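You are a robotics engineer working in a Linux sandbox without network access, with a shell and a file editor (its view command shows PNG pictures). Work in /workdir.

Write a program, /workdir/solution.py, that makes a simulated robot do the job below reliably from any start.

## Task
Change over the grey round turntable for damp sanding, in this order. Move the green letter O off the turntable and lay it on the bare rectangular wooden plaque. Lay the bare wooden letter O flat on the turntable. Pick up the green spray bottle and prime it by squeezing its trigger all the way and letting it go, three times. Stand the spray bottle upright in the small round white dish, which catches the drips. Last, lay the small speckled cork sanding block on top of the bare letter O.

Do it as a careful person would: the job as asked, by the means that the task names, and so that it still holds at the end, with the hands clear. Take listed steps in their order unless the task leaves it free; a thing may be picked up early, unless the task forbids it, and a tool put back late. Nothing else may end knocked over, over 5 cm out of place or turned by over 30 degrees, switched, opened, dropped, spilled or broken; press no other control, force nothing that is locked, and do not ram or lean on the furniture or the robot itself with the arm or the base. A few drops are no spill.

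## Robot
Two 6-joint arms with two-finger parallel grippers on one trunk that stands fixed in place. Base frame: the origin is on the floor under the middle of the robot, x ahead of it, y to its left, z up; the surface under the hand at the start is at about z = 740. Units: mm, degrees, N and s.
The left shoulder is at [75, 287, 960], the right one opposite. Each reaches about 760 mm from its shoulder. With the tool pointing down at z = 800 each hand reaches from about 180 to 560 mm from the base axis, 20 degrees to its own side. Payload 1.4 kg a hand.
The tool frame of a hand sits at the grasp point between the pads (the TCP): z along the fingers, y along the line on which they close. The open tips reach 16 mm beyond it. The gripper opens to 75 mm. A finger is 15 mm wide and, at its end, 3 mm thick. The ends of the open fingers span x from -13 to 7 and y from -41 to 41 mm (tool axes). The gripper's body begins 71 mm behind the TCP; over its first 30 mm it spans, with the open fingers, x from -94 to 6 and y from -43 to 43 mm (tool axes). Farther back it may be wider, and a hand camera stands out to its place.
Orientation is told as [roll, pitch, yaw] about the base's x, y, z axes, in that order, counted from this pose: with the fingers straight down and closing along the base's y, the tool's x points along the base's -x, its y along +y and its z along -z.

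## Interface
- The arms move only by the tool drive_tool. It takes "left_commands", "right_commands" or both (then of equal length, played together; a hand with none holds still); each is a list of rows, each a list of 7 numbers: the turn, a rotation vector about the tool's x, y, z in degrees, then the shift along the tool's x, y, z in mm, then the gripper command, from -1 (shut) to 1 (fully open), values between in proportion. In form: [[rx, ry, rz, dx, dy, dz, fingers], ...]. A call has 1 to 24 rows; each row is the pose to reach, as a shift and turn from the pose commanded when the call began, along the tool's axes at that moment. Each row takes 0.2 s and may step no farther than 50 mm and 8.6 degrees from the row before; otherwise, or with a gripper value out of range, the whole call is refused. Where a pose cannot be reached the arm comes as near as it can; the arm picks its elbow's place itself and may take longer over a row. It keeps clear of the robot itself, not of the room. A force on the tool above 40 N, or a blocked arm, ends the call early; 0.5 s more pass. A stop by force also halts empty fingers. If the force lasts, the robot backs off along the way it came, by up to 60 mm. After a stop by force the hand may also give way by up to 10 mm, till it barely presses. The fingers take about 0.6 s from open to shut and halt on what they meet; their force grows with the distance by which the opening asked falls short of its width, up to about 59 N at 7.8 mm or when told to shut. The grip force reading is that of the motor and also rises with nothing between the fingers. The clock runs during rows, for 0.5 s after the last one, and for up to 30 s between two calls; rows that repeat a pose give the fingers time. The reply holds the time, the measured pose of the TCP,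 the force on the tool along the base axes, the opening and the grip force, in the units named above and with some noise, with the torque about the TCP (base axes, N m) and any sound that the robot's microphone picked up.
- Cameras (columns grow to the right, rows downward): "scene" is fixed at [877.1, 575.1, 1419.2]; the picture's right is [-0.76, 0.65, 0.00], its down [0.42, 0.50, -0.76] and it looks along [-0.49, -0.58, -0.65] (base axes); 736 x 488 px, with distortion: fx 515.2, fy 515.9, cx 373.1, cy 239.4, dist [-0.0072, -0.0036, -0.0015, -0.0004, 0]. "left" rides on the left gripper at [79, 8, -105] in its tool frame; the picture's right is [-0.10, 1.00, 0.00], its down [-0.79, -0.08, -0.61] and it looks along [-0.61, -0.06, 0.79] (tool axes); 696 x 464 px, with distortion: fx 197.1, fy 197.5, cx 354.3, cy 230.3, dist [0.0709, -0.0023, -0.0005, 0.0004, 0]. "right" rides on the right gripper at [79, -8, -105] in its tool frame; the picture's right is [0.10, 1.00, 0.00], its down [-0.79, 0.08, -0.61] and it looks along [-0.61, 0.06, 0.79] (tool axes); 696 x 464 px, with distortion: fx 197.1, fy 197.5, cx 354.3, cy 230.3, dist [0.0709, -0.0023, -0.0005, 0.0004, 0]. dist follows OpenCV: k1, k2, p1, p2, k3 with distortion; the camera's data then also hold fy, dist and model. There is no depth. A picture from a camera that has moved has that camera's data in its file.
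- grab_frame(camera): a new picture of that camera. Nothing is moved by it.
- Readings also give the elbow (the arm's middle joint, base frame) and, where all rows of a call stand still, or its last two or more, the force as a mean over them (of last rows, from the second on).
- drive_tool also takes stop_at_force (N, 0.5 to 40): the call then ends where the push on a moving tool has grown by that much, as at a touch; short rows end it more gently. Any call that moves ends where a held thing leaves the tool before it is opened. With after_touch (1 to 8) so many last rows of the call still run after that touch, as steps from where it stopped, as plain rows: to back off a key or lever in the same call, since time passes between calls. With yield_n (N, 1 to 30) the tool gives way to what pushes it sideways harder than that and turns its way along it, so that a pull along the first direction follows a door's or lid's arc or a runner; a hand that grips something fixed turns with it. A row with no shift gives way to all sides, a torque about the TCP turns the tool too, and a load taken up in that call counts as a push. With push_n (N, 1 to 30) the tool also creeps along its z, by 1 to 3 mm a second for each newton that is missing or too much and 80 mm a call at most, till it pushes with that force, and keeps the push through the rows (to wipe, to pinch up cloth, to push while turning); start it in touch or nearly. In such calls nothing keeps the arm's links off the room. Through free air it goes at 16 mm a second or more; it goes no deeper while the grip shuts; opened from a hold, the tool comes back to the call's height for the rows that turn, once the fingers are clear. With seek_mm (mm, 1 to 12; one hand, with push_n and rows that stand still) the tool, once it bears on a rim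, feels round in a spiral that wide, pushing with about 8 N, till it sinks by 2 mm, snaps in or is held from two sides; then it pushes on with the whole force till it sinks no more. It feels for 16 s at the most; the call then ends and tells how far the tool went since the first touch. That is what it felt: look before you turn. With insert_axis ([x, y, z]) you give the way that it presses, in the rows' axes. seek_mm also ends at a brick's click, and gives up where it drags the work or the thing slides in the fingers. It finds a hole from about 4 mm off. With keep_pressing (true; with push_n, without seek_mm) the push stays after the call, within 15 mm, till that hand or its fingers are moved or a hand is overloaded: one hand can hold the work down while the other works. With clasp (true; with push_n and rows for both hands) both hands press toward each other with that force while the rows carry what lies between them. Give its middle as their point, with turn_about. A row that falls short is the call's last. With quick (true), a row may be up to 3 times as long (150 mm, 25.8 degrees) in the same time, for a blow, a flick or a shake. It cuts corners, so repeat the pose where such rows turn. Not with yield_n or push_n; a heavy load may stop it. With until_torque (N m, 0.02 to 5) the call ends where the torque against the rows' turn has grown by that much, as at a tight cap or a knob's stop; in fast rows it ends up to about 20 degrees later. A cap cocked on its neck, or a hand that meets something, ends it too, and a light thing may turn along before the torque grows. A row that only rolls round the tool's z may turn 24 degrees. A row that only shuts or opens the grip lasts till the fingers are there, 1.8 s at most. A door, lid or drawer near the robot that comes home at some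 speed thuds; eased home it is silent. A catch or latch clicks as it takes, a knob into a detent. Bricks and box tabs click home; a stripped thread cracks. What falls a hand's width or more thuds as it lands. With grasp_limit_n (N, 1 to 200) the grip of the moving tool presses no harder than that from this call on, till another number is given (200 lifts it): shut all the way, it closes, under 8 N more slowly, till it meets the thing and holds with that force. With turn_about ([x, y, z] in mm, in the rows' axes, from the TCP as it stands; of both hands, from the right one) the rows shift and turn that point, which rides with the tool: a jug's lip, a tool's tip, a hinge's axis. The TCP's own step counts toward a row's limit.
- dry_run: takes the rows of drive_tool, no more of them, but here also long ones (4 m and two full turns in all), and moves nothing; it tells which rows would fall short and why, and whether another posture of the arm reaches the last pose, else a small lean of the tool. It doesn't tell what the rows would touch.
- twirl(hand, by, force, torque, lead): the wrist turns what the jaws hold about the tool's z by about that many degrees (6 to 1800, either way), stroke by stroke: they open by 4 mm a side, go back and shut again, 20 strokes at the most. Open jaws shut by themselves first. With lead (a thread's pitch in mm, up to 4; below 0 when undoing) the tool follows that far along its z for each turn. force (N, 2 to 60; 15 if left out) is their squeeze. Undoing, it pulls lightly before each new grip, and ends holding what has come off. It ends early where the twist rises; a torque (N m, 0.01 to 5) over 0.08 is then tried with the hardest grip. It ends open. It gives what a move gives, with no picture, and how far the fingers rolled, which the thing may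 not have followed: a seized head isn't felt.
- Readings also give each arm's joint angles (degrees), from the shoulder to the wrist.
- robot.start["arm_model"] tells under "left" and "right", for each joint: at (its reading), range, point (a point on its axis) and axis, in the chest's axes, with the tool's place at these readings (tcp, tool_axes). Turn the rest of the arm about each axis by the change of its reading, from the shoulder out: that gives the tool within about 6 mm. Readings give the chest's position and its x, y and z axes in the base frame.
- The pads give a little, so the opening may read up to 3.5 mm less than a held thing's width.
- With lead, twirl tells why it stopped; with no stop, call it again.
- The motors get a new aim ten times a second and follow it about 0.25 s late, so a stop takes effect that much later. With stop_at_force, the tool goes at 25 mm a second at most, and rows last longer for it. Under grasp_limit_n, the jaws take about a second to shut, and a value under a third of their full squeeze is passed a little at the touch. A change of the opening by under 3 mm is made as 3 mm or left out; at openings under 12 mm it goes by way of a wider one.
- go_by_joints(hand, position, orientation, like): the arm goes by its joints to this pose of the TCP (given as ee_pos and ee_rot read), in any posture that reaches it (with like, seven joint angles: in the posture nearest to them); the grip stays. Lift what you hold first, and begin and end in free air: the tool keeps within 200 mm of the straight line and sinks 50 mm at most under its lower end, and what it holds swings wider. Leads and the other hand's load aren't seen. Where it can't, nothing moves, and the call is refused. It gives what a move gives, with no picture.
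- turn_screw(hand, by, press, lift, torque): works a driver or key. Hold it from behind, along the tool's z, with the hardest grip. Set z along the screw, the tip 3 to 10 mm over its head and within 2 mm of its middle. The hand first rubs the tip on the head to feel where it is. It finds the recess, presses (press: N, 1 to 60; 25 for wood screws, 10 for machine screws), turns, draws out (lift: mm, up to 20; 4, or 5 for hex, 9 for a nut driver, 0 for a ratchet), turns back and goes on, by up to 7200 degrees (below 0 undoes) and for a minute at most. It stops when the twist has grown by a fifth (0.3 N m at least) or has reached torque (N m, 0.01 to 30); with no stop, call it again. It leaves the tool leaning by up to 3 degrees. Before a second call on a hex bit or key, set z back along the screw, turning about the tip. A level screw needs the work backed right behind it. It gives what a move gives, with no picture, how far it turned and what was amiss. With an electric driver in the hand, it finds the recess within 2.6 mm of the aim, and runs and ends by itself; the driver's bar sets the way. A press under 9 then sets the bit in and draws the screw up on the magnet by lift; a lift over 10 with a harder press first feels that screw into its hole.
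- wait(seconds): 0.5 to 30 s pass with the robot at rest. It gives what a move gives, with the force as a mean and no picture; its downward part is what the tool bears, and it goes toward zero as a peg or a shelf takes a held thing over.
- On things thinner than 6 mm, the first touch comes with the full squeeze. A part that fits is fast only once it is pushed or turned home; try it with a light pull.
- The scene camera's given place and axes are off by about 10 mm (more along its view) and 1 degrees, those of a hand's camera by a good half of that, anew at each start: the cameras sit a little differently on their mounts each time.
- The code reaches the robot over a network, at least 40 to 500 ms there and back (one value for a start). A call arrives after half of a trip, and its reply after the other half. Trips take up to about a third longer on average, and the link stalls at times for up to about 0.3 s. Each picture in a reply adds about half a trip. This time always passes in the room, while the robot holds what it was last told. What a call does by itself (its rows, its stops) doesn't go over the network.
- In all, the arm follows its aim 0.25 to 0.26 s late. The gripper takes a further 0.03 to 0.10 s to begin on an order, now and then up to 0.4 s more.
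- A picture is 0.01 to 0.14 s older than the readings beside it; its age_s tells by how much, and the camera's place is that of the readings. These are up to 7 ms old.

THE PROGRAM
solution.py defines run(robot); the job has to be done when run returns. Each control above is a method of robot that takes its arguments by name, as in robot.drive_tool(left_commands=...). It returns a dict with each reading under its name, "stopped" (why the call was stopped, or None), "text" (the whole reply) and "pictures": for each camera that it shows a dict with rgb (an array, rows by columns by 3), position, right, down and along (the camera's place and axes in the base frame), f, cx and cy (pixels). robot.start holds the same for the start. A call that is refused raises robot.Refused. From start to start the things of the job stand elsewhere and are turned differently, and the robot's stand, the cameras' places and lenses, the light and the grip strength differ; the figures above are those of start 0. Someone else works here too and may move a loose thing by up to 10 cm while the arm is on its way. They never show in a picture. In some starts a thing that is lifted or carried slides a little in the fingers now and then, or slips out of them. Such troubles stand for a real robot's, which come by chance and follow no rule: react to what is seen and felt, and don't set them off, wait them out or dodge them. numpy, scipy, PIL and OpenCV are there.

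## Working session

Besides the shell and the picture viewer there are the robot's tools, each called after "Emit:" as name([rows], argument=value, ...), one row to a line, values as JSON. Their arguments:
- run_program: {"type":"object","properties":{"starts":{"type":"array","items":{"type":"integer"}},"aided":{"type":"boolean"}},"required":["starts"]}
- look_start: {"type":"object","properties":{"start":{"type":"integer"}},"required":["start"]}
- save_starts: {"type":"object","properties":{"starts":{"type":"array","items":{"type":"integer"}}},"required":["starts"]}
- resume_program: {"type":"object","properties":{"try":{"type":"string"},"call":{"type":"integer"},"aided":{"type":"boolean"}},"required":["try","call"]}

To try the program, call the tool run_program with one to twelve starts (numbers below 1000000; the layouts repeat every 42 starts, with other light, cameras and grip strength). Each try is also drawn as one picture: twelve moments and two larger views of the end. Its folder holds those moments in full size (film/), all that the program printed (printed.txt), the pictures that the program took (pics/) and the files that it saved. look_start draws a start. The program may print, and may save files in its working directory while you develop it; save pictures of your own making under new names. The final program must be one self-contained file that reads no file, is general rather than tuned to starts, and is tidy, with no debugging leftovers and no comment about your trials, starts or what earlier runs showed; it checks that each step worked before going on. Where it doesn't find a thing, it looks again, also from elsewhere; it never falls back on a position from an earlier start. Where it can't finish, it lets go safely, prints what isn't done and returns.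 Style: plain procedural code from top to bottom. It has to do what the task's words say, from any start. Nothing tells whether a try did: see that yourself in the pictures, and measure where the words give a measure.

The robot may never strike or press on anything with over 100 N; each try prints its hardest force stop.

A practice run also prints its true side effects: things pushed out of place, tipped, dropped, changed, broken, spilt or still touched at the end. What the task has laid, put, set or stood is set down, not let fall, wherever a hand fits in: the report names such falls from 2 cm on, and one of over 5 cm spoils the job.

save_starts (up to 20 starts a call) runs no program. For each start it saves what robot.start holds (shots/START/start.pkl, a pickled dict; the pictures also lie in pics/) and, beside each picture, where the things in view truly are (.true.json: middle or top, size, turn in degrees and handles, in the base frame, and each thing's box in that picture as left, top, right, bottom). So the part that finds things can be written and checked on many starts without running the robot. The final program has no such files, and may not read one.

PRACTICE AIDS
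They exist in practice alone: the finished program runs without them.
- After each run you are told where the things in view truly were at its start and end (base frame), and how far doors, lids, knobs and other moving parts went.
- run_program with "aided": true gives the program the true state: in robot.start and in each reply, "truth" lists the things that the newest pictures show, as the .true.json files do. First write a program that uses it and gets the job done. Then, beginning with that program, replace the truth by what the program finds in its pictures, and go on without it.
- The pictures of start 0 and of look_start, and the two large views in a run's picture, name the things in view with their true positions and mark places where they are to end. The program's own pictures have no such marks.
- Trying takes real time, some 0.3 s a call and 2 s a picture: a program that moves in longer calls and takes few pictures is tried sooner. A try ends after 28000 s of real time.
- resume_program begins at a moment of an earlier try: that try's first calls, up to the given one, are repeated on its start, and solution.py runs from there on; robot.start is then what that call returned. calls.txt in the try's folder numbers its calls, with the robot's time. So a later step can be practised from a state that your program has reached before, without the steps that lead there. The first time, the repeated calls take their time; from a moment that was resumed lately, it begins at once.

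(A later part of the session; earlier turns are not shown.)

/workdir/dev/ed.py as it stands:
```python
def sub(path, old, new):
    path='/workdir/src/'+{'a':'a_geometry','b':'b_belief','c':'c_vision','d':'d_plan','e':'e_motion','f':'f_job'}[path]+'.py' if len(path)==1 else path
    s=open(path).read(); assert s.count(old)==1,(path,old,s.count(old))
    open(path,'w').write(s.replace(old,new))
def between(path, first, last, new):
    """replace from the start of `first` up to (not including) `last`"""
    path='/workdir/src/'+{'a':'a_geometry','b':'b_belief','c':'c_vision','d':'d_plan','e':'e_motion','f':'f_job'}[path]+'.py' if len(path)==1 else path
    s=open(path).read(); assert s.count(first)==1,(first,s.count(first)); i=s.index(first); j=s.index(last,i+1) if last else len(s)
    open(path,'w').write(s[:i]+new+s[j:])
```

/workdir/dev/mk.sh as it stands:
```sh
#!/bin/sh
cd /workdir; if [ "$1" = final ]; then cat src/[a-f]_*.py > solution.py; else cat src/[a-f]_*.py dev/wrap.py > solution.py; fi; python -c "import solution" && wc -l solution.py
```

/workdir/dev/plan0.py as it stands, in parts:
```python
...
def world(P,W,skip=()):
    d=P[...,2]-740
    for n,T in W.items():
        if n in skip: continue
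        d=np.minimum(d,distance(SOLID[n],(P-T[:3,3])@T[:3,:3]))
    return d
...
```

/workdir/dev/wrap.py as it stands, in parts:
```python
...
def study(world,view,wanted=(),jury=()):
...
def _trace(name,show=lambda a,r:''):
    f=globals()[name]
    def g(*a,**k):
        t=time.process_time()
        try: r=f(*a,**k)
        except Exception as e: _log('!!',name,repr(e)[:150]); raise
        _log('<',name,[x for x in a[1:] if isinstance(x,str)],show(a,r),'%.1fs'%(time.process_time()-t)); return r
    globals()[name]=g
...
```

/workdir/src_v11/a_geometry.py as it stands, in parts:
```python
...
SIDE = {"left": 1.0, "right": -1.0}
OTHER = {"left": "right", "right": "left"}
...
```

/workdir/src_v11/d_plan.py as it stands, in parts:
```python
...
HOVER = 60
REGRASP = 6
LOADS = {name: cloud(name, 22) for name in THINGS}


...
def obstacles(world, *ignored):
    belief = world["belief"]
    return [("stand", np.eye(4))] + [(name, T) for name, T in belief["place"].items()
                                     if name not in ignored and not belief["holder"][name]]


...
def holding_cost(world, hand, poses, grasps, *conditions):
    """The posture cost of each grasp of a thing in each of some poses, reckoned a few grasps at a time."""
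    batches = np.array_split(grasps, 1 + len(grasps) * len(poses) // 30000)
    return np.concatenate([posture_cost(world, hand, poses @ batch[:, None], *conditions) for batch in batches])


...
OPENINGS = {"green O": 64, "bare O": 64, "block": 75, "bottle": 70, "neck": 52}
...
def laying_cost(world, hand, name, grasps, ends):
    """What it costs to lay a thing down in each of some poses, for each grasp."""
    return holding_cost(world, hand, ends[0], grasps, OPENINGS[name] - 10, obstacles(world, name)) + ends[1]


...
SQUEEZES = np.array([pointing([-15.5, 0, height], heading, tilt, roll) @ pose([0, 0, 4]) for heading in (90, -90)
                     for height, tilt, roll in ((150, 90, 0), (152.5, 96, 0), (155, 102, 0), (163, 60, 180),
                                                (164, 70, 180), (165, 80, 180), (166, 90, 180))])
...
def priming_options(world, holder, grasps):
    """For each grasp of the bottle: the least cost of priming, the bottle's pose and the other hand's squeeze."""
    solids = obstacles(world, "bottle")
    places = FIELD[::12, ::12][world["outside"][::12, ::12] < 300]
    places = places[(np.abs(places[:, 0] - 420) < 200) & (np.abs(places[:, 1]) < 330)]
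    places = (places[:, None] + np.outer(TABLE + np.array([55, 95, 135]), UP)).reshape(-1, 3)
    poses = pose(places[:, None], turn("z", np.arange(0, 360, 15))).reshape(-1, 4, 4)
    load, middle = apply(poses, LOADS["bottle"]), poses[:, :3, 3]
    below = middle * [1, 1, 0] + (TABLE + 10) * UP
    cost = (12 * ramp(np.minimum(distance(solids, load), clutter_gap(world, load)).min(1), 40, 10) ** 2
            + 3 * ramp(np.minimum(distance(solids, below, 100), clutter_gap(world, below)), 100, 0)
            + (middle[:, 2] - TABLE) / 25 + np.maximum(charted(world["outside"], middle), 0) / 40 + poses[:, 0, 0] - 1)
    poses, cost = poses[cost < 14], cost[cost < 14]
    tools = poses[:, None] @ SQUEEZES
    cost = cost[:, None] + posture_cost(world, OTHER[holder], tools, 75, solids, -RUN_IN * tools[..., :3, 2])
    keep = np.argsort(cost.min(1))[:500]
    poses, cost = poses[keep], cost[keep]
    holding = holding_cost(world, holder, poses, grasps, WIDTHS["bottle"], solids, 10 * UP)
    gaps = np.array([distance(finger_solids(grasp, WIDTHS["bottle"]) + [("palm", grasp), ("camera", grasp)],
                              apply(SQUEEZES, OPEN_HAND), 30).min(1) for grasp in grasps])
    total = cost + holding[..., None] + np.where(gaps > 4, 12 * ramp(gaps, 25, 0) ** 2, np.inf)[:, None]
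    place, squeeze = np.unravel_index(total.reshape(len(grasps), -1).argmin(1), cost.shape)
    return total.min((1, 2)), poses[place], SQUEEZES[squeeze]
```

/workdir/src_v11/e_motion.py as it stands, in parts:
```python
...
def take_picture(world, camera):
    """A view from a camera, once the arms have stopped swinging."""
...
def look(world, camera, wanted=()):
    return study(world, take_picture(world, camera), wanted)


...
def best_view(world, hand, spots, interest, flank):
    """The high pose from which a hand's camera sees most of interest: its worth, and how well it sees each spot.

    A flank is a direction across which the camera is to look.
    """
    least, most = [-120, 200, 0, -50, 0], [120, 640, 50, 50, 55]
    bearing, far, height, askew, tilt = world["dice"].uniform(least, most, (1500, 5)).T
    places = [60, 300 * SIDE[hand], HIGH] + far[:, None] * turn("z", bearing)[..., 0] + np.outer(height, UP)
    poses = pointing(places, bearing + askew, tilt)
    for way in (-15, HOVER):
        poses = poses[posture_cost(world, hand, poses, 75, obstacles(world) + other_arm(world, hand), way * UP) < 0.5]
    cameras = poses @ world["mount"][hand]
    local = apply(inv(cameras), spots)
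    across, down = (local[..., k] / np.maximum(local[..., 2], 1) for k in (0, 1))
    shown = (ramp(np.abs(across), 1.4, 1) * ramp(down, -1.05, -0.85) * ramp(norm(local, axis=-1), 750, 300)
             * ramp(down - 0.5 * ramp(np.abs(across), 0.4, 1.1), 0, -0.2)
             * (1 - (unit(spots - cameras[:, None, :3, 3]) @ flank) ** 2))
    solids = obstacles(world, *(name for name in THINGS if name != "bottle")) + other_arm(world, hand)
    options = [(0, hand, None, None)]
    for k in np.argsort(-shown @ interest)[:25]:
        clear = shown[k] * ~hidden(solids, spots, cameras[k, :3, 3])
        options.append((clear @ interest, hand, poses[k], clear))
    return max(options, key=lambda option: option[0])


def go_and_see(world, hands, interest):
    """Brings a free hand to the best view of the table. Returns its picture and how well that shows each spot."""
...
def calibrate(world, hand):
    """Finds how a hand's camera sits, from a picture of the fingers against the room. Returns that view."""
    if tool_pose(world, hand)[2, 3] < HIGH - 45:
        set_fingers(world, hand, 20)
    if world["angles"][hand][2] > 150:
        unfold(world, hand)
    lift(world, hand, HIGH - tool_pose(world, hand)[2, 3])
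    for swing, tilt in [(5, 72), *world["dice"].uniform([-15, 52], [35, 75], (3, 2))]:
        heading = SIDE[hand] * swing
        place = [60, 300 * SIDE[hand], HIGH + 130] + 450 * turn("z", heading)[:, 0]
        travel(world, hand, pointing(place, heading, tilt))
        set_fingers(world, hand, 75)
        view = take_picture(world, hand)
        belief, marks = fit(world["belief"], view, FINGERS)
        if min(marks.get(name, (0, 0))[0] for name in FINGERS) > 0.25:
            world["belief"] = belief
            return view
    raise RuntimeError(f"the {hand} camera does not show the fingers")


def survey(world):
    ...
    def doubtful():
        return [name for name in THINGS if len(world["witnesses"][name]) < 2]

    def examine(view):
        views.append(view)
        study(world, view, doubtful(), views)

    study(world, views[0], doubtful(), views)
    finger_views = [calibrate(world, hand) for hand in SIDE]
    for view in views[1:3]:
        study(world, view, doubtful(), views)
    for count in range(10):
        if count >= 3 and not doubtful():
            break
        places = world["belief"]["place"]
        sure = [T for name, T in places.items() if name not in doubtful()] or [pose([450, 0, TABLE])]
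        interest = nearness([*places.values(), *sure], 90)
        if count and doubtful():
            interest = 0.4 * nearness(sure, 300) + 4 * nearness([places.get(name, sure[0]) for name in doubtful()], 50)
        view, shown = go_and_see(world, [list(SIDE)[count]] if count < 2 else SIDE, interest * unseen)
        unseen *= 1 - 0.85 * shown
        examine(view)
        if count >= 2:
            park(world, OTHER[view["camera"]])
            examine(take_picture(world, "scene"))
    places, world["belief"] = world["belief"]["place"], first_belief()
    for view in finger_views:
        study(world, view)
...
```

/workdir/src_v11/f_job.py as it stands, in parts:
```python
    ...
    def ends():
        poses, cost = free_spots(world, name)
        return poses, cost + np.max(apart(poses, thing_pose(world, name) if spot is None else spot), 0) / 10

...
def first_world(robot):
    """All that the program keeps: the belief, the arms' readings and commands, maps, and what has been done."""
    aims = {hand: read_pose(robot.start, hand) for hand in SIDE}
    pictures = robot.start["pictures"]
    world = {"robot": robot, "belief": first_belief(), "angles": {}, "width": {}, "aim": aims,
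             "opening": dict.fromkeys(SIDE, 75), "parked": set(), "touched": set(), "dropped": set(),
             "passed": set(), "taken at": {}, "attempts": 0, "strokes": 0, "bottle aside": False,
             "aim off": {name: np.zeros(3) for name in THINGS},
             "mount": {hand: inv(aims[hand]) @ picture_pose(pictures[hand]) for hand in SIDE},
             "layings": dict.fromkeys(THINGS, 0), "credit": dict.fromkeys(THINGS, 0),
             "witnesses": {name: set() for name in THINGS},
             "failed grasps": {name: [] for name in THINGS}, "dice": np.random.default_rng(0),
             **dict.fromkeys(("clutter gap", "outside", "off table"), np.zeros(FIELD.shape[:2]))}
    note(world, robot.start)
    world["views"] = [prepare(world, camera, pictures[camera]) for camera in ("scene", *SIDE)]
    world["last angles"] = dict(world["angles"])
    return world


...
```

```bash
cd /workdir; cp src_v11/*.py src/; python - <<'E'
import sys; sys.path.insert(0,'dev')
from ed import *
sub('d','''REGRASP = 6
''','''REGRASP = 6
BLIND = 8  # what it costs to use a hand whose camera shows nothing
''')
sub('d','''    return holding_cost(world, hand, ends[0], grasps, OPENINGS[name] - 10, obstacles(world, name)) + ends[1]
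''','''    cost = holding_cost(world, hand, ends[0], grasps, OPENINGS[name] - 10, obstacles(world, name))
    return cost + ends[1] + BLIND * (hand in world["blind"])
''')
sub('d','''    return total.min((1, 2)), poses[place], SQUEEZES[squeeze]''','''    return total.min((1, 2)) + 5 * BLIND * (OTHER[holder] in world["blind"]), poses[place], SQUEEZES[squeeze]''')
sub('e','''    return study(world, take_picture(world, camera), wanted)
''','''    return study(world, take_picture(world, "scene" if camera in world["blind"] else camera), wanted)
''')
sub('e','''    least, most = [-120, 200, 0, -50, 0], [120, 640, 50, 50, 55]
''','''    options = [(0, hand, None, None)]
    if hand in world["blind"]:
        return options[0]
    least, most = [-120, 200, 0, -50, 0], [120, 640, 50, 50, 55]
''')
sub('e','''    options = [(0, hand, None, None)]
    for k in np.argsort''','''    for k in np.argsort''')
sub('e','''against the room. Returns that view."""''','''against the room. Returns that view, if any."""''')
sub('e','''    raise RuntimeError(f"the {hand} camera does not show the fingers")
''','''    print(f"The {hand} camera does not show the fingers.")
    return None
''')
sub('e','''    finger_views = [calibrate(world, hand) for hand in SIDE]
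''','''    finger_views = list(filter(None, [calibrate(world, hand) for hand in SIDE]))
    hands = [view["camera"] for view in finger_views]
    if not hands:
        raise RuntimeError("neither hand's camera is of use")
    world["blind"] = set(SIDE) - set(hands)
    views[:] = [view for view in views if view["camera"] not in world["blind"]]
''')
sub('e','''go_and_see(world, [list(SIDE)[count]] if count < 2 else SIDE, interest * unseen)''','''go_and_see(world, hands[count:count + 1] or hands, interest * unseen)''')
sub('f','''"passed": set(), "taken at": {},''','''"passed": set(), "blind": set(), "taken at": {},''')
E
cat dev/wrap.py; cat dev/lg.sh
```

```text
# ================= development wrapper
import sys, pickle, time, copy, traceback
_N={'green O':'ring letter','bare O':'bare oh letter','plaque':'bare plaque','block':'sanding block','dish':'mixing dish','turntable':'banding wheel top','bottle':'water mister'}
_LOG=[]; _SNAP=[]; _T={'truth':None,'time':0,'calls':0,'pic':None}
np.set_printoptions(precision=1,suppress=True,linewidth=220)
def _log(*a): _LOG.append('%3d %5.1f '%(_T['calls'],_T['time'])+' '.join(str(x) for x in a))
_SLIPS=[]
def _slip(robot,f,k,kw):
    w=_T.get('world')
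    if not _SLIPS or not w or k!='drive_tool': return
    h='left' if 'left_commands' in kw else 'right'; n=held(w,h); rows=kw[h+'_commands']
    fr=sys._getframe(); names=[]
    while fr: names.append(fr.f_code.co_name); fr=fr.f_back
    if 'rng' not in _T:
        _T['rng']=np.random.default_rng(int(abs(sum(robot.start['left_ee_pos']))*10)); _T['when']={x:_T['rng'].choice(['lift','travel']) for x in _SLIPS}
    if n in _SLIPS and _T['when'][n] in names and len(rows)>5:
        _SLIPS.remove(n); m=int(_T['rng'].integers(len(rows)//3,len(rows)))
        f(**{h+'_commands':rows[:m]}); f(**{h+'_commands':[[0]*6+[min(1,w['width'][h]/37.5-1+0.25)]]*2}); r=f(**{h+'_commands':[[0]*6+[-1]]*2}); _T['calls']+=2
        _log('!! FORCED DROP',n,_T['when'][n],m,len(rows))
        return {**r,'stopped':'the held thing left the tool'}
class _Robot:
    def __init__(s,r): s.r=r; s.start=r.start; s.Refused=r.Refused; _T['truth']=r.start.get('truth')
    def __getattr__(s,k):
        f=getattr(s.r,k)
        def g(**kw):
            _T['calls']+=1
            r=_slip(s.r,f,k,kw) or f(**kw); _T['time']=r.get('time_s',_T['time'])
            if k=='grab_frame': _T['truth']=r.get('truth'); _T['pic']=r['pictures'][kw['camera']]
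            elif k=='drive_tool' or r['stopped']:
                h='left' if 'left_commands' in kw or kw.get('hand')=='left' else 'right'
                snd=r['text'][r['text'].find('sound'):][:80].replace('\n',' ') if 'sound' in r['text'] else ''
                _log('     ',k[:5],h[0],len(kw.get(h+'_commands',[])),np.array(r[h+'_ee_pos']),'w',r[h+'_width'],'f',r[h+'_finger_force'],np.array(r[h+'_contact_force']),(r['stopped'] or '')[:70],snd,*[l[:260] for l in r['text'].split('\n') if 'reach' in l or 'short' in l])
            return r
        return g
def _errs(world):
    if not _T['truth']: return ''
    out=''
    things=_T['truth']['things'] if isinstance(_T['truth'],dict) else _T['truth']
    d={t['name']:t for t in things}; E={}
    for k,n in _N.items():
        if n in d and k in world['belief']['place']:
            t=d[n]; c=np.array(t.get('centre',t.get('top')))
            m={'bottle':[-8.7,0,112.5],'turntable':[0,0,58],'dish':[0,0,14],'plaque':[0,0,9]}.get(k,[0,0,15.3])
            T=thing_pose(world,k); E[k]=(apply(T,np.array([m],float))[0]-c,t,T)
    if not E: return ''
    common=np.median([e[0] for e in E.values()],0); out='(%.0f,%.0f,%.0f)'%tuple(common)
    for k,(e,t,T) in E.items():
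        e=e-common
        if norm(e)>3 or world['belief']['holder'][k] or t.get('tilt',0)>2: out+=' %s(%.0f,%.0f,%.0f%s)'%(k[:3],*e,' t%s/%.0f'%(t.get('tilt'),np.degrees(np.arccos(min(1,T[2,2])))) if world['belief']['holder'][k] or t.get('tilt') else '')
    if 'small spray bottle trigger' in d and d['small spray bottle trigger']['now']>0.5: out+=' trig %s'%d['small spray bottle trigger']['now']
    if 'banding wheel head' in d and abs(d['banding wheel head']['now']-_T.get('wheel',0))>1.5: _T['wheel']=d['banding wheel head']['now']; out+=' WHEEL %s'%_T['wheel']
    return out
_prepare=prepare
def prepare(world,camera,picture):
    v=_prepare(world,camera,picture); v['raw']={**picture,'rgb':cv2.imencode('.jpg',picture['rgb'],[1,98,cv2.IMWRITE_JPEG_SAMPLING_FACTOR,cv2.IMWRITE_JPEG_SAMPLING_FACTOR_444])[1]}; v['truth']=_T['truth']; return v
_study=study
def study(world,view,wanted=(),jury=()):
    anywhere=bool(jury)
    snap=copy.deepcopy({k:v for k,v in world.items() if k not in('robot','views','clutter gap','outside','off table','dice')})
    snap['angles'],snap['width']=view['angles'],view['width']
    t=time.process_time(); seen=_study(world,view,wanted,jury)
    _SNAP.append({'world':snap,'camera':view['camera'],'wanted':list(wanted),'anywhere':anywhere,'truth':view['truth'],'pic':view['raw'],'after':world['belief'],'call':_T['calls']})
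    new=[n[:3] for n in THINGS if n in snap['belief']['place'] and np.max(apart(snap['belief']['place'][n],world['belief']['place'][n])[0])>12]
    _log('look#%d'%(len(_SNAP)-1),view['camera'],' '.join(n[:3]+('?' if n not in seen else '') for n in wanted),'|',' '.join(n[:3] for n in seen),'|','JUMP %s'%new if new else '',_errs(world),'%.1fs'%(time.process_time()-t))
    return seen
def _trace(name,show=lambda a,r:''):
    f=globals()[name]
    def g(*a,**k):
        t=time.process_time()
        try: r=f(*a,**k)
        except Exception as e: _log('!!',name,repr(e)[:150]); raise
        _log('<',name,[x for x in a[1:] if isinstance(x,str)],show(a,r),'%.1fs'%(time.process_time()-t)); return r
    globals()[name]=g
def _d(T):
    z=T[:3,2]; return '%s h%.0f t%.0f'%(T[:3,3],np.degrees(np.arctan2(z[1],z[0])),np.degrees(np.arccos(np.clip(-z[2],-1,1))))
_trace('plan',lambda a,r:'cost %.1f %s %s spot %s'%(r[0],r[1],r[2] is not None and _d(thing_pose(a[0],a[1])@r[2]),r[3] is not None and r[3][:3,3]))
_trace('home_in',lambda a,r:'miss %s %.1fdeg'%(tool_pose(a[0],a[1])[:3,3]-a[2]()[:3,3]-a[3],apart(a[2](),tool_pose(a[0],a[1]))[1]))
_trace('glide',lambda a,r:'miss %s %.1fdeg'%(tool_pose(a[0],a[1])[:3,3]-a[2][:3,3],apart(a[2],tool_pose(a[0],a[1]))[1]))
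_trace('travel',lambda a,r:_d(a[2])+' miss %s'%(tool_pose(a[0],a[1])[:3,3]-a[2][:3,3]))
_trace('route',lambda a,r:'n %d gap %.0f'%(len(r),path_cost(a[0],a[1],forward(a[1],r)[0])[1].min()))
_trace('calibrate',lambda a,r:'%s %s'%(a[0]['belief']['error'][SLOT[a[1]]][9:],np.array([q for q,_ in fit(a[0]['belief'],r,FINGERS,False)[1].values()])*10))
for _n in ('unfold','pick','set_down','lift','locate','squeeze_trigger','get_clear'): _trace(_n,lambda a,r:r if r is not None else '')
_JOINTS=[]
_follow=follow
def follow(world,hand,corners):
    q0=world['angles'][hand]; _follow(world,hand,corners); n=held(world,hand)
    _JOINTS.append((_T['calls'],hand,q0,world['angles'][hand],backward(hand,world['aim'][hand])[0],n,world['belief']['place'].get(n),sys._getframe(1).f_code.co_name))
_trace('watch_bottle')
_trace('best_push',lambda a,r:'gain %.0f %s %s seat %s -> %s'%(r[0],r[1],_d(thing_pose(a[0],a[1])@r[3]),(inv(thing_pose(a[0],a[2]))@thing_pose(a[0],a[1]))[:2,3],(inv(thing_pose(a[0],a[2]))@thing_pose(a[0],a[1])@r[4])[:2,3]))
_trace('push_on',lambda a,r:'seat %s'%(inv(thing_pose(a[0],a[2]))@thing_pose(a[0],a[1]))[:2,3])
_first_world=first_world
def first_world(robot):
    _T['world']=_first_world(robot); return _T['world']
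_run=run
def run(robot):
    try: _run(_Robot(robot))
    except Exception: print(traceback.format_exc()[-1500:])
    open('log.txt','w').write('\n'.join(_LOG)+'\n')
    w=_T['world']; pickle.dump({'snaps':_SNAP,'joints':_JOINTS,'maps':{k:w[k] for k in('clutter gap','outside','off table')}},open('snaps.pkl','wb'))
_EARLY={}
_let_go=let_go
def let_go(world,hand,T=None):
    n=held(world,hand); fr=sys._getframe(1)
    if _EARLY.get(n) and fr.f_code.co_name=='set_down' and fr.f_locals['target']:
        _EARLY[n]-=1; _log('!! FORCED EARLY',n); raise RuntimeError(f"the {n} met something before it was down")
    _let_go(world,hand,T)
_TOPPLE=0   # 1: topple test only, 2: topple at first bottle pick within the whole job
def _topple(world,hand):
    _T['toppled']=True
    B=level(thing_pose(world,'bottle'),TABLE); opts=[]
    rng=np.random.default_rng(int(abs(B[0,3]*7)))
    for s in (1,-1):
        L=pose([0,0,24])@B@pose([0,-s*25,0],turn('x',s*90))
        P=apply(L,LOADS['bottle'])
        opts.append((min(20,distance(obstacles(world,'bottle'),P).min(),clutter_gap(world,P).min())-max(0,charted(world['off table'],P).max()-60)/3+rng.uniform(0,10),s))
    s=max(opts)[1]
    G=pose([0,0,12])@B@pose([0,0,0],turn('x',s*27))@inv(world['belief']['place']['bottle'])
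    glide(world,hand,G); count_as_put_down(world,'bottle'); set_fingers(world,hand,75)
    glide(world,hand,raised(tool_pose(world,hand),70)); world['dropped'].add('bottle')
    _log('!! FORCED TOPPLE',s,opts)
    raise RuntimeError('the bottle was toppled for practice')
_pick=pick
def pick(world,hand,name,grasp):
    _pick(world,hand,name,grasp)
    if _TOPPLE and name=='bottle' and not _T.get('toppled'): _topple(world,hand)
def _test(world):
    if not _T.get('toppled'):
        locate(world,'bottle'); take(world,'bottle',cheapest_laying(world,'bottle',free_spots(world,'bottle')))
    put_down_all(world)
    locate(world,'bottle')
    if lean_of(thing_pose(world,'bottle'))>10: raise RuntimeError('still down')
if _TOPPLE==1: STEPS=STEPS[:1]+[('topple test',_test)]
#!/bin/sh
# usage: lg.sh run from to [all]
f=$(ls /workdir/runs/$1/log.txt)
awk -v a=${2:-0} -v b=${3:-9999} '$1>=a && $1<=b' $f | { if [ -n "$4" ]; then grep -v '< route'; else grep -v -e '< route' -e '< lift' -e '< glide' -e '< locate' -e '< get_clear' | awk '$3!="drive" || /stopped|sound/'; fi; } | sed -e 's/  */ /g' -e "s/'//g" -e 's/ [0-9]\.[0-9]s$//' -e 's/\[ /[/g' | cut -c1-${W:-170}
```

```bash
cd /workdir; python - <<'E'
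s=open('dev/wrap.py').read()
s=s.replace("""_trace('calibrate',lambda a,r:'%s %s'%(""","""_trace('calibrate',lambda a,r:r and '%s %s'%(""")
s+='''
_BLIND=1
if _BLIND:
    _prepare2=prepare
    def prepare(world,camera,picture):
        if 'blind' not in _T:
            st=world['robot'].start; real=[h for h in SIDE if np.median(st['pictures'][h]['rgb'])>200]
            _T['blind']=real[0] if real else list(SIDE)[int(round(abs(sum(st['left_ee_pos']))*10))%2]; print('dev: blind',_T['blind'])
        if camera==_T['blind']: picture={**picture,'rgb':np.uint8(np.clip(picture['rgb']*6.0+40,0,255))}
        return _prepare2(world,camera,picture)
'''
open('dev/wrap.py','w').write(s)
E
dev/mk.sh
```

```text
2108 solution.py
```

Emit:
run_program(starts=[4063,4056,4057,4058,4059,4064,4067,4068], aided=true)

```text
start 4063: the program ran to its end; ended at 1172 s after 650 calls; force stops 0; side effects: mister tipped; mister on the floor; picture: runs/067_start4063/film.png
truly, at the start (base frame, mm): ring letter middle [637.0, -98.0, 813.0], turned -29.0 degrees; bare plaque middle [711.0, 35.0, 749.0], turned -28.0 degrees; bare oh letter middle [308.0, -64.0, 755.0], turned -125.0 degrees; banding wheel top top [636.0, -127.0, 798.0], turned -135.0 degrees; water mister middle [524.0, 112.0, 852.0], turned -45.0 degrees; small spray bottle trigger middle [503.0, 134.0, 920.0], turned to -0.0 degrees (shut 0.0, open 20.0); mixing dish middle [568.0, 231.0, 754.0], turned 5.0 degrees; sanding block middle [375.0, 100.0, 755.0], turned -170.0 degrees; jar lid middle [355.0, -589.0, 819.0], turned 160.0 degrees; mosaic letter middle [170.0, -421.0, 755.0], turned -135.0 degrees; stencilled tee letter middle [257.0, -330.0, 755.0], turned -135.0 degrees; sage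 paint jar middle [355.0, -589.0, 782.0], turned 160.0 degrees; tub lid middle [117.0, -596.0, 789.0], turned 171.0 degrees; black paintbrush middle [298.0, -753.0, 829.0], turned -174.0 degrees; grey paintbrush middle [492.0, -497.0, 746.0], turned -57.0 degrees; crumpled glove middle [458.0, -613.0, 746.0]
truly, at the end (base frame, mm): ring letter middle [707.0, 42.0, 773.0], turned 59.0 degrees; bare plaque middle [713.0, 35.0, 749.0], turned -27.0 degrees; bare oh letter middle [635.0, -130.0, 813.0], turned -79.0 degrees; banding wheel top top [636.0, -127.0, 798.0], turned -135.0 degrees; mixing dish middle [568.0, 231.0, 754.0], turned 5.0 degrees; sanding block middle [371.0, 104.0, 755.0], turned -177.0 degrees; jar lid middle [355.0, -589.0, 819.0], turned 160.0 degrees; tub lid middle [117.0, -596.0, 789.0], turned 171.0 degrees; sage paint jar middle [355.0, -589.0, 782.0], turned 160.0 degrees; mosaic letter middle [170.0, -421.0, 755.0], turned -135.0 degrees; filler tub middle [117.0, -596.0, 765.0], turned 171.0 degrees; black paintbrush middle [298.0, -753.0, 829.0], turned -174.0 degrees; jar lid middle [149.0, -739.0, 805.0], turned -142.0 degrees; stencilled tee letter middle [257.0, -330.0, 755.0], turned -135.0 degrees; bottle cap middle [207.0, -846.0, 934.0], turned -164.0 degrees; flat paintbrush middle [256.0, -777.0, 808.0], turned -24.0 degrees
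truly, parts that move: small spray bottle trigger turns from 0 (shut) to 20 (open) degrees: -0 at the start, -0 to -0 on the way, -0 at the end; banding wheel head turns from 0 (shut) to 360 (open) degrees: -0 at the start, -1.1 to -0 on the way, -0.4 at the end
dev: blind right
The right camera does not show the fingers.
Trouble: the bottle slipped out of the left hand
Trouble: the bottle slipped out of the right hand
Trouble: lost sight of the bottle
Trouble: lost sight of the bottle
Trouble: lost sight of the bottle
Trouble: lost sight of the bottle
Trouble: lost sight of the bottle
Trouble: lost sight of the bottle
Not done: prime the bottle; stand the bottle in the dish; lay the block on the bare O; check that all of it holds

start 4056: the program ran to its end; ended at 651 s after 376 calls; force stops 0; side effects: none; picture: runs/067_start4056/film.png
truly, at the start (base frame, mm): ring letter middle [585.0, -169.0, 813.0], turned 136.0 degrees; bare plaque middle [689.0, 8.0, 749.0], turned -55.0 degrees; bare oh letter middle [356.0, -228.0, 755.0], turned 52.0 degrees; banding wheel top top [601.0, -163.0, 798.0], turned -135.0 degrees; water mister middle [422.0, 76.0, 852.0], turned -25.0 degrees; small spray bottle trigger middle [394.0, 90.0, 920.0], turned to -0.0 degrees (shut 0.0, open 20.0); mixing dish middle [588.0, 222.0, 754.0], turned -106.0 degrees; sanding block middle [489.0, -57.0, 755.0], turned -34.0 degrees; stencilled tee letter middle [222.0, -365.0, 755.0], turned -135.0 degrees; banding wheel head middle [601.0, -163.0, 792.0], turned to -0.0 degrees (shut 0.0, open 360.0); banding wheel middle [601.0, -163.0, 762.0], turned -135.0 degrees; mosaic letter middle [135.0, -457.0, 755.0], turned -135.0 degrees; grey paintbrush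 middle [457.0, -532.0, 746.0], turned -57.0 degrees; jar lid middle [319.0, -624.0, 819.0], turned 160.0 degrees
truly, at the end (base frame, mm): ring letter middle [689.0, 13.0, 773.0], turned 35.0 degrees; bare plaque middle [689.0, 8.0, 749.0], turned -55.0 degrees; bare oh letter middle [600.0, -164.0, 813.0], turned 93.0 degrees; water mister middle [578.0, 226.0, 862.0], turned -17.0 degrees; small spray bottle trigger middle [548.0, 235.0, 929.0], turned to -0.0 degrees (shut 0.0, open 20.0); mixing dish middle [587.0, 223.0, 754.0], turned -107.0 degrees; sanding block middle [602.0, -166.0, 844.0], turned 1.0 degrees; jar lid middle [319.0, -624.0, 819.0], turned 160.0 degrees; sage paint jar middle [319.0, -624.0, 782.0], turned 160.0 degrees; mosaic letter middle [135.0, -457.0, 755.0], turned -135.0 degrees; stencilled tee letter middle [222.0, -365.0, 755.0], turned -135.0 degrees; tub lid middle [81.0, -632.0, 789.0], turned 171.0 degrees; filler tub middle [81.0, -632.0, 765.0], turned 171.0 degrees; black paintbrush middle [262.0, -789.0, 829.0], turned -174.0 degrees; jar lid middle [113.0, -775.0, 805.0], turned -142.0 degrees; grey paintbrush middle [457.0, -532.0, 746.0], turned -57.0 degrees
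truly, parts that move: small spray bottle trigger turns from 0 (shut) to 20 (open) degrees: -0 at the start, -0 to 20 on the way, -0 at the end; banding wheel head turns from 0 (shut) to 360 (open) degrees: -0 at the start, -0.9 to 6.2 on the way, 6.2 at the end
dev: blind left
The left camera does not show the fingers.
Trouble: the green O slipped out of the right hand
Trouble: the bottle does not rest well on the dish
The turntable is changed over.

start 4057: the program ran to its end; ended at 484 s after 298 calls; force stops 0; side effects: none; picture: runs/067_start4057/film.png
truly, at the start (base frame, mm): ring letter middle [687.0, -18.0, 813.0], turned -42.0 degrees; bare plaque middle [635.0, 137.0, 749.0], turned 4.0 degrees; bare oh letter middle [587.0, -224.0, 755.0], turned 28.0 degrees; banding wheel top top [690.0, -40.0, 798.0], turned -90.0 degrees; water mister middle [367.0, 63.0, 852.0], turned -174.0 degrees; small spray bottle trigger middle [398.0, 66.0, 920.0], turned to -0.0 degrees (shut 0.0, open 20.0); mixing dish middle [442.0, 345.0, 754.0], turned -60.0 degrees; sanding block middle [511.0, -54.0, 755.0], turned 173.0 degrees; banding wheel head middle [690.0, -40.0, 792.0], turned to -0.0 degrees (shut 0.0, open 360.0)
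truly, at the end (base frame, mm): ring letter middle [632.0, 140.0, 773.0], turned -38.0 degrees; bare plaque middle [635.0, 137.0, 749.0], turned 4.0 degrees; bare oh letter middle [691.0, -40.0, 813.0], turned 101.0 degrees; water mister middle [450.0, 344.0, 861.0], turned 178.0 degrees; small spray bottle trigger middle [479.0, 343.0, 930.0], turned to -0.0 degrees (shut 0.0, open 20.0); mixing dish middle [442.0, 345.0, 754.0], turned -61.0 degrees; sanding block middle [697.0, -40.0, 844.0], turned -166.0 degrees; stencilled serif letter middle [463.0, -743.0, 755.0], turned -90.0 degrees; mosaic letter middle [568.0, -577.0, 755.0], turned -90.0 degrees
truly, parts that move: small spray bottle trigger turns from 0 (shut) to 20 (open) degrees: -0 at the start, -0 to 20 on the way, -0 at the end; banding wheel head turns from 0 (shut) to 360 (open) degrees: -0 at the start, -1.6 to 2.6 on the way, 2.6 at the end; glue gun trigger turns from 0 (shut) to 22 (open) degrees: -0 at the start, -0 to -0 on the way, -0 at the end
dev: blind left
The left camera does not show the fingers.
Trouble: the bare O is not where it was
Trouble: the bottle slipped out of the left hand
The turntable is changed over.

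start 4058: the program ran to its end; ended at 594 s after 394 calls; force stops 0; side effects: none; picture: runs/067_start4058/film.png
truly, at the start (base frame, mm): ring letter middle [503.0, 303.0, 813.0], turned 177.0 degrees; bare plaque middle [579.0, 490.0, 749.0], turned 174.0 degrees; bare oh letter middle [386.0, 91.0, 755.0], turned -12.0 degrees; banding wheel top top [540.0, 310.0, 798.0], turned -90.0 degrees; water mister middle [389.0, 471.0, 852.0], turned 103.0 degrees; small spray bottle trigger middle [396.0, 441.0, 920.0], turned to -0.0 degrees (shut 0.0, open 20.0); mixing dish middle [312.0, 641.0, 754.0], turned -61.0 degrees; sanding block middle [301.0, 360.0, 755.0], turned 81.0 degrees; mosaic letter middle [418.0, -227.0, 755.0], turned -90.0 degrees; tub lid middle [504.0, -389.0, 789.0], turned -144.0 degrees; stencilled serif letter middle [313.0, -393.0, 755.0], turned -90.0 degrees; filler tub middle [504.0, -389.0, 765.0], turned -144.0 degrees; stencilled tee letter middle [415.0, -101.0, 755.0], turned -90.0 degrees; daisy letter middle [438.0, -526.0, 758.0], turned -90.0 degrees; jar lid middle [667.0, -216.0, 819.0], turned -155.0 degrees; jar lid middle [628.0, -467.0, 805.0], turned -97.0 degrees
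truly, at the end (base frame, mm): ring letter middle [578.0, 490.0, 773.0], turned 85.0 degrees; bare plaque middle [579.0, 490.0, 749.0], turned 174.0 degrees; bare oh letter middle [539.0, 308.0, 813.0], turned 74.0 degrees; water mister middle [303.0, 637.0, 861.0], turned 5.0 degrees; small spray bottle trigger middle [271.0, 630.0, 929.0], turned to -0.0 degrees (shut 0.0, open 20.0); mixing dish middle [312.0, 641.0, 754.0], turned -61.0 degrees; sanding block middle [539.0, 307.0, 844.0], turned -16.0 degrees; stencilled serif letter middle [313.0, -393.0, 755.0], turned -90.0 degrees; daisy letter middle [438.0, -526.0, 758.0], turned -90.0 degrees; tub lid middle [504.0, -389.0, 789.0], turned -144.0 degrees; bare aitch letter middle [490.0, 635.0, 755.0], turned -93.0 degrees; flowered mug middle [511.0, -695.0, 791.0], turned -154.0 degrees; filler tub middle [504.0, -389.0, 765.0], turned -144.0 degrees; banding wheel head middle [540.0, 310.0, 792.0], turned to 2.7 degrees (shut 0.0, open 360.0); mosaic letter middle [418.0, -227.0, 755.0], turned -90.0 degrees
truly, parts that move: small spray bottle trigger turns from 0 (shut) to 20 (open) degrees: -0 at the start, -0 to 20 on the way, -0 at the end; banding wheel head turns from 0 (shut) to 360 (open) degrees: -0 at the start, -0 to 3 on the way, 2.7 at the end
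dev: blind right
The right camera does not show the fingers.
Trouble: the bottle has to be held in another way
The turntable is changed over.

start 4059: the program ran to its end; ended at 440 s after 255 calls; force stops 0; side effects: none; picture: runs/067_start4059/film.png
truly, at the start (base frame, mm): ring letter middle [547.0, -197.0, 813.0], turned -143.0 degrees; bare plaque middle [654.0, -47.0, 749.0], turned 117.0 degrees; bare oh letter middle [304.0, -232.0, 755.0], turned -117.0 degrees; banding wheel top top [566.0, -198.0, 798.0], turned -135.0 degrees; water mister middle [544.0, 85.0, 852.0], turned -72.0 degrees; small spray bottle trigger middle [535.0, 114.0, 920.0], turned to -0.0 degrees (shut 0.0, open 20.0); mixing dish middle [488.0, 235.0, 754.0], turned -47.0 degrees; sanding block middle [264.0, -47.0, 755.0], turned 79.0 degrees; banding wheel head middle [566.0, -198.0, 792.0], turned to -0.0 degrees (shut 0.0, open 360.0); stencilled tee letter middle [187.0, -400.0, 755.0], turned -135.0 degrees; banding wheel middle [566.0, -198.0, 762.0], turned -135.0 degrees; grey paintbrush middle [421.0, -567.0, 746.0], turned -57.0 degrees; mosaic letter middle [100.0, -492.0, 755.0], turned -135.0 degrees
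truly, at the end (base frame, mm): ring letter middle [663.0, -33.0, 773.0], turned -92.0 degrees; bare plaque middle [654.0, -47.0, 749.0], turned 117.0 degrees; bare oh letter middle [565.0, -199.0, 813.0], turned -121.0 degrees; banding wheel top top [566.0, -198.0, 798.0], turned -135.0 degrees; water mister middle [484.0, 240.0, 861.0], turned -55.0 degrees; small spray bottle trigger middle [465.0, 266.0, 929.0], turned to -0.0 degrees (shut 0.0, open 20.0); mixing dish middle [490.0, 233.0, 754.0], turned -48.0 degrees; sanding block middle [565.0, -197.0, 844.0], turned -30.0 degrees; jar lid middle [284.0, -659.0, 819.0], turned 160.0 degrees; stencilled tee letter middle [187.0, -400.0, 755.0], turned -135.0 degrees; sage paint jar middle [284.0, -659.0, 782.0], turned 160.0 degrees; mosaic letter middle [100.0, -492.0, 755.0], turned -135.0 degrees; tub lid middle [46.0, -667.0, 789.0], turned 171.0 degrees; grey paintbrush middle [421.0, -567.0, 746.0], turned -57.0 degrees; filler tub middle [46.0, -667.0, 765.0], turned 171.0 degrees; crumpled glove middle [387.0, -684.0, 746.0]
truly, parts that move: small spray bottle trigger turns from 0 (shut) to 20 (open) degrees: -0 at the start, -0 to 20 on the way, -0 at the end; banding wheel head turns from 0 (shut) to 360 (open) degrees: -0 at the start, -0 to 0.7 on the way, 0.4 at the end
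dev: blind left
The left camera does not show the fingers.
Trouble: the right hand did not come in line with the bare O
The turntable is changed over.

start 4064: the program ran to its end; ended at 575 s after 382 calls; force stops 0; side effects: none; picture: runs/067_start4064/film.png
truly, at the start (base frame, mm): ring letter middle [571.0, 364.0, 813.0], turned 33.0 degrees; bare plaque middle [627.0, 510.0, 749.0], turned -177.0 degrees; bare oh letter middle [493.0, 82.0, 755.0], turned 91.0 degrees; banding wheel top top [590.0, 360.0, 798.0], turned -90.0 degrees; water mister middle [251.0, 450.0, 852.0], turned -129.0 degrees; small spray bottle trigger middle [271.0, 473.0, 920.0], turned to -0.0 degrees (shut 0.0, open 20.0); mixing dish middle [280.0, 601.0, 754.0], turned -76.0 degrees; sanding block middle [262.0, 282.0, 755.0], turned 48.0 degrees; stencilled tee letter middle [465.0, -51.0, 755.0], turned -90.0 degrees; banding wheel head middle [590.0, 360.0, 792.0], turned to -0.0 degrees (shut 0.0, open 360.0); mosaic letter middle [468.0, -177.0, 755.0], turned -90.0 degrees; banding wheel middle [590.0, 360.0, 762.0], turned -90.0 degrees; stencilled serif letter middle [363.0, -343.0, 755.0], turned -90.0 degrees
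truly, at the end (base frame, mm): ring letter middle [628.0, 530.0, 773.0], turned 83.0 degrees; bare plaque middle [628.0, 510.0, 749.0], turned -177.0 degrees; bare oh letter middle [588.0, 357.0, 813.0], turned 100.0 degrees; water mister middle [286.0, 607.0, 862.0], turned -150.0 degrees; small spray bottle trigger middle [311.0, 623.0, 930.0], turned to -0.0 degrees (shut 0.0, open 20.0); mixing dish middle [280.0, 601.0, 754.0], turned -76.0 degrees; sanding block middle [589.0, 361.0, 844.0], turned 123.0 degrees; stencilled serif letter middle [363.0, -343.0, 755.0], turned -90.0 degrees; daisy letter middle [488.0, -476.0, 758.0], turned -90.0 degrees; flowered mug middle [561.0, -645.0, 791.0], turned -154.0 degrees; patterned dish middle [302.0, -814.0, 750.0], turned 166.0 degrees
truly, parts that move: small spray bottle trigger turns from 0 (shut) to 20 (open) degrees: -0 at the start, -0 to 20 on the way, -0 at the end; banding wheel head turns from 0 (shut) to 360 (open) degrees: -0 at the start, -2.4 to 0.5 on the way, -2.2 at the end
dev: blind right
The right camera does not show the fingers.
Trouble: the bottle has to be held in another way
The turntable is changed over.

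start 4067: the program ran to its end; ended at 633 s after 404 calls; force stops 0; side effects: none; picture: runs/067_start4067/film.png
truly, at the start (base frame, mm): ring letter middle [617.0, 11.0, 813.0], turned 93.0 degrees; bare plaque middle [602.0, 169.0, 749.0], turned 5.0 degrees; bare oh letter middle [578.0, -240.0, 755.0], turned 29.0 degrees; banding wheel top top [640.0, 10.0, 798.0], turned -90.0 degrees; water mister middle [295.0, 70.0, 852.0], turned -24.0 degrees; small spray bottle trigger middle [267.0, 83.0, 920.0], turned to -0.0 degrees (shut 0.0, open 20.0); mixing dish middle [404.0, 292.0, 754.0], turned 18.0 degrees; sanding block middle [320.0, -106.0, 755.0], turned 117.0 degrees
truly, at the end (base frame, mm): ring letter middle [610.0, 185.0, 773.0], turned 97.0 degrees; bare plaque middle [602.0, 169.0, 749.0], turned 5.0 degrees; bare oh letter middle [635.0, -5.0, 813.0], turned 139.0 degrees; banding wheel top top [640.0, 10.0, 798.0], turned -89.0 degrees; water mister middle [402.0, 297.0, 861.0], turned -67.0 degrees; mixing dish middle [406.0, 288.0, 754.0], turned 19.0 degrees; sanding block middle [639.0, -8.0, 844.0], turned 146.0 degrees; stencilled serif letter middle [413.0, -693.0, 755.0], turned -90.0 degrees; mosaic letter middle [518.0, -527.0, 755.0], turned -90.0 degrees; stencilled tee letter middle [515.0, -401.0, 755.0], turned -90.0 degrees
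truly, parts that move: small spray bottle trigger turns from 0 (shut) to 20 (open) degrees: -0 at the start, -0 to 20 on the way, -0 at the end; banding wheel head turns from 0 (shut) to 360 (open) degrees: -0 at the start, -2.7 to 1.1 on the way, 1.1 at the end; glue gun trigger turns from 0 (shut) to 22 (open) degrees: -0 at the start, -0 to -0 on the way, -0 at the end
dev: blind right
The right camera does not show the fingers.
Trouble: the bare O is not where it was
Trouble: the bottle slipped out of the left hand
Trouble: the bottle slipped out of the left hand
Trouble: the bottle has to be held in another way
Trouble: the bottle slipped out of the right hand
The turntable is changed over.

start 4068: the program ran to its end; ended at 1084 s after 549 calls; force stops 0; side effects: mister tipped; mister on the floor; picture: runs/067_start4068/film.png
truly, at the start (base frame, mm): ring letter middle [299.0, -587.0, 813.0], turned -38.0 degrees; bare plaque middle [510.0, -560.0, 749.0], turned -90.0 degrees; bare oh letter middle [98.0, -514.0, 755.0], turned 173.0 degrees; banding wheel top top [310.0, -590.0, 798.0], turned 180.0 degrees; water mister middle [390.0, -383.0, 852.0], turned 128.0 degrees; small spray bottle trigger middle [409.0, -407.0, 920.0], turned to -0.0 degrees (shut 0.0, open 20.0); mixing dish middle [603.0, -374.0, 754.0], turned -4.0 degrees; sanding block middle [268.0, -229.0, 755.0], turned -153.0 degrees; banding wheel head middle [310.0, -590.0, 792.0], turned to -0.0 degrees (shut 0.0, open 360.0); banding wheel middle [310.0, -590.0, 762.0], turned -180.0 degrees; bare aitch letter middle [635.0, -540.0, 755.0], turned 177.0 degrees; plain mint letter middle [320.0, -805.0, 755.0], turned -100.0 degrees
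truly, at the end (base frame, mm): ring letter middle [509.0, -560.0, 773.0], turned 0.0 degrees; bare plaque middle [510.0, -560.0, 749.0], turned -90.0 degrees; bare oh letter middle [308.0, -587.0, 813.0], turned 134.0 degrees; banding wheel top top [310.0, -590.0, 798.0], turned 178.0 degrees; mixing dish middle [603.0, -374.0, 754.0], turned -4.0 degrees; sanding block middle [268.0, -229.0, 755.0], turned -153.0 degrees; stencilled tee letter middle [-101.0, -465.0, 755.0], turned 180.0 degrees; banding wheel head middle [310.0, -590.0, 792.0], turned to -2.2 degrees (shut 0.0, open 360.0); grey paintbrush middle [-53.0, -749.0, 746.0], turned -102.0 degrees; jar lid middle [-216.0, -717.0, 819.0], turned 115.0 degrees; sage paint jar middle [-216.0, -717.0, 782.0], turned 115.0 degrees; mosaic letter middle [-227.0, -468.0, 755.0], turned -180.0 degrees; crumpled glove middle [-160.0, -807.0, 746.0]; plain mint letter middle [320.0, -805.0, 755.0], turned -100.0 degrees
truly, parts that move: small spray bottle trigger turns from 0 (shut) to 20 (open) degrees: -0 at the start, -0 to 20 on the way, -0 at the end; banding wheel head turns from 0 (shut) to 360 (open) degrees: -0 at the start, -2.2 to 0.2 on the way, -2.2 at the end
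dev: blind left
The left camera does not show the fingers.
Trouble: the bottle has to be held in another way
Trouble: lost sight of the bottle
Trouble: lost sight of the bottle
Trouble: lost sight of the bottle
Trouble: lost sight of the bottle
Trouble: lost sight of the bottle
Trouble: lost sight of the bottle
Not done: stand the bottle in the dish; lay the block on the bare O; check that all of it holds
```

```bash
cd /workdir; grep -n '!!' runs/067_start4063/log.txt | head -12; grep -n '!!' runs/067_start4068/log.txt | head -8
```

```text
119:106 202.1 !! lift RuntimeError('the bottle slipped out of the left hand')
120:106 202.1 !! pick RuntimeError('the bottle slipped out of the left hand')
381:390 613.5 !! travel RuntimeError('the bottle slipped out of the right hand')
429:436 712.7 !! locate RuntimeError('lost sight of the bottle')
473:479 810.6 !! locate RuntimeError('lost sight of the bottle')
516:521 904.6 !! locate RuntimeError('lost sight of the bottle')
560:564 993.1 !! locate RuntimeError('lost sight of the bottle')
605:608 1080.5 !! locate RuntimeError('lost sight of the bottle')
648:650 1171.5 !! locate RuntimeError('lost sight of the bottle')
357:336 593.9 !! locate RuntimeError('lost sight of the bottle')
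401:379 695.1 !! locate RuntimeError('lost sight of the bottle')
444:421 796.7 !! locate RuntimeError('lost sight of the bottle')
488:464 894.1 !! locate RuntimeError('lost sight of the bottle')
531:506 992.2 !! locate RuntimeError('lost sight of the bottle')
573:549 1084.0 !! locate RuntimeError('lost sight of the bottle')
```

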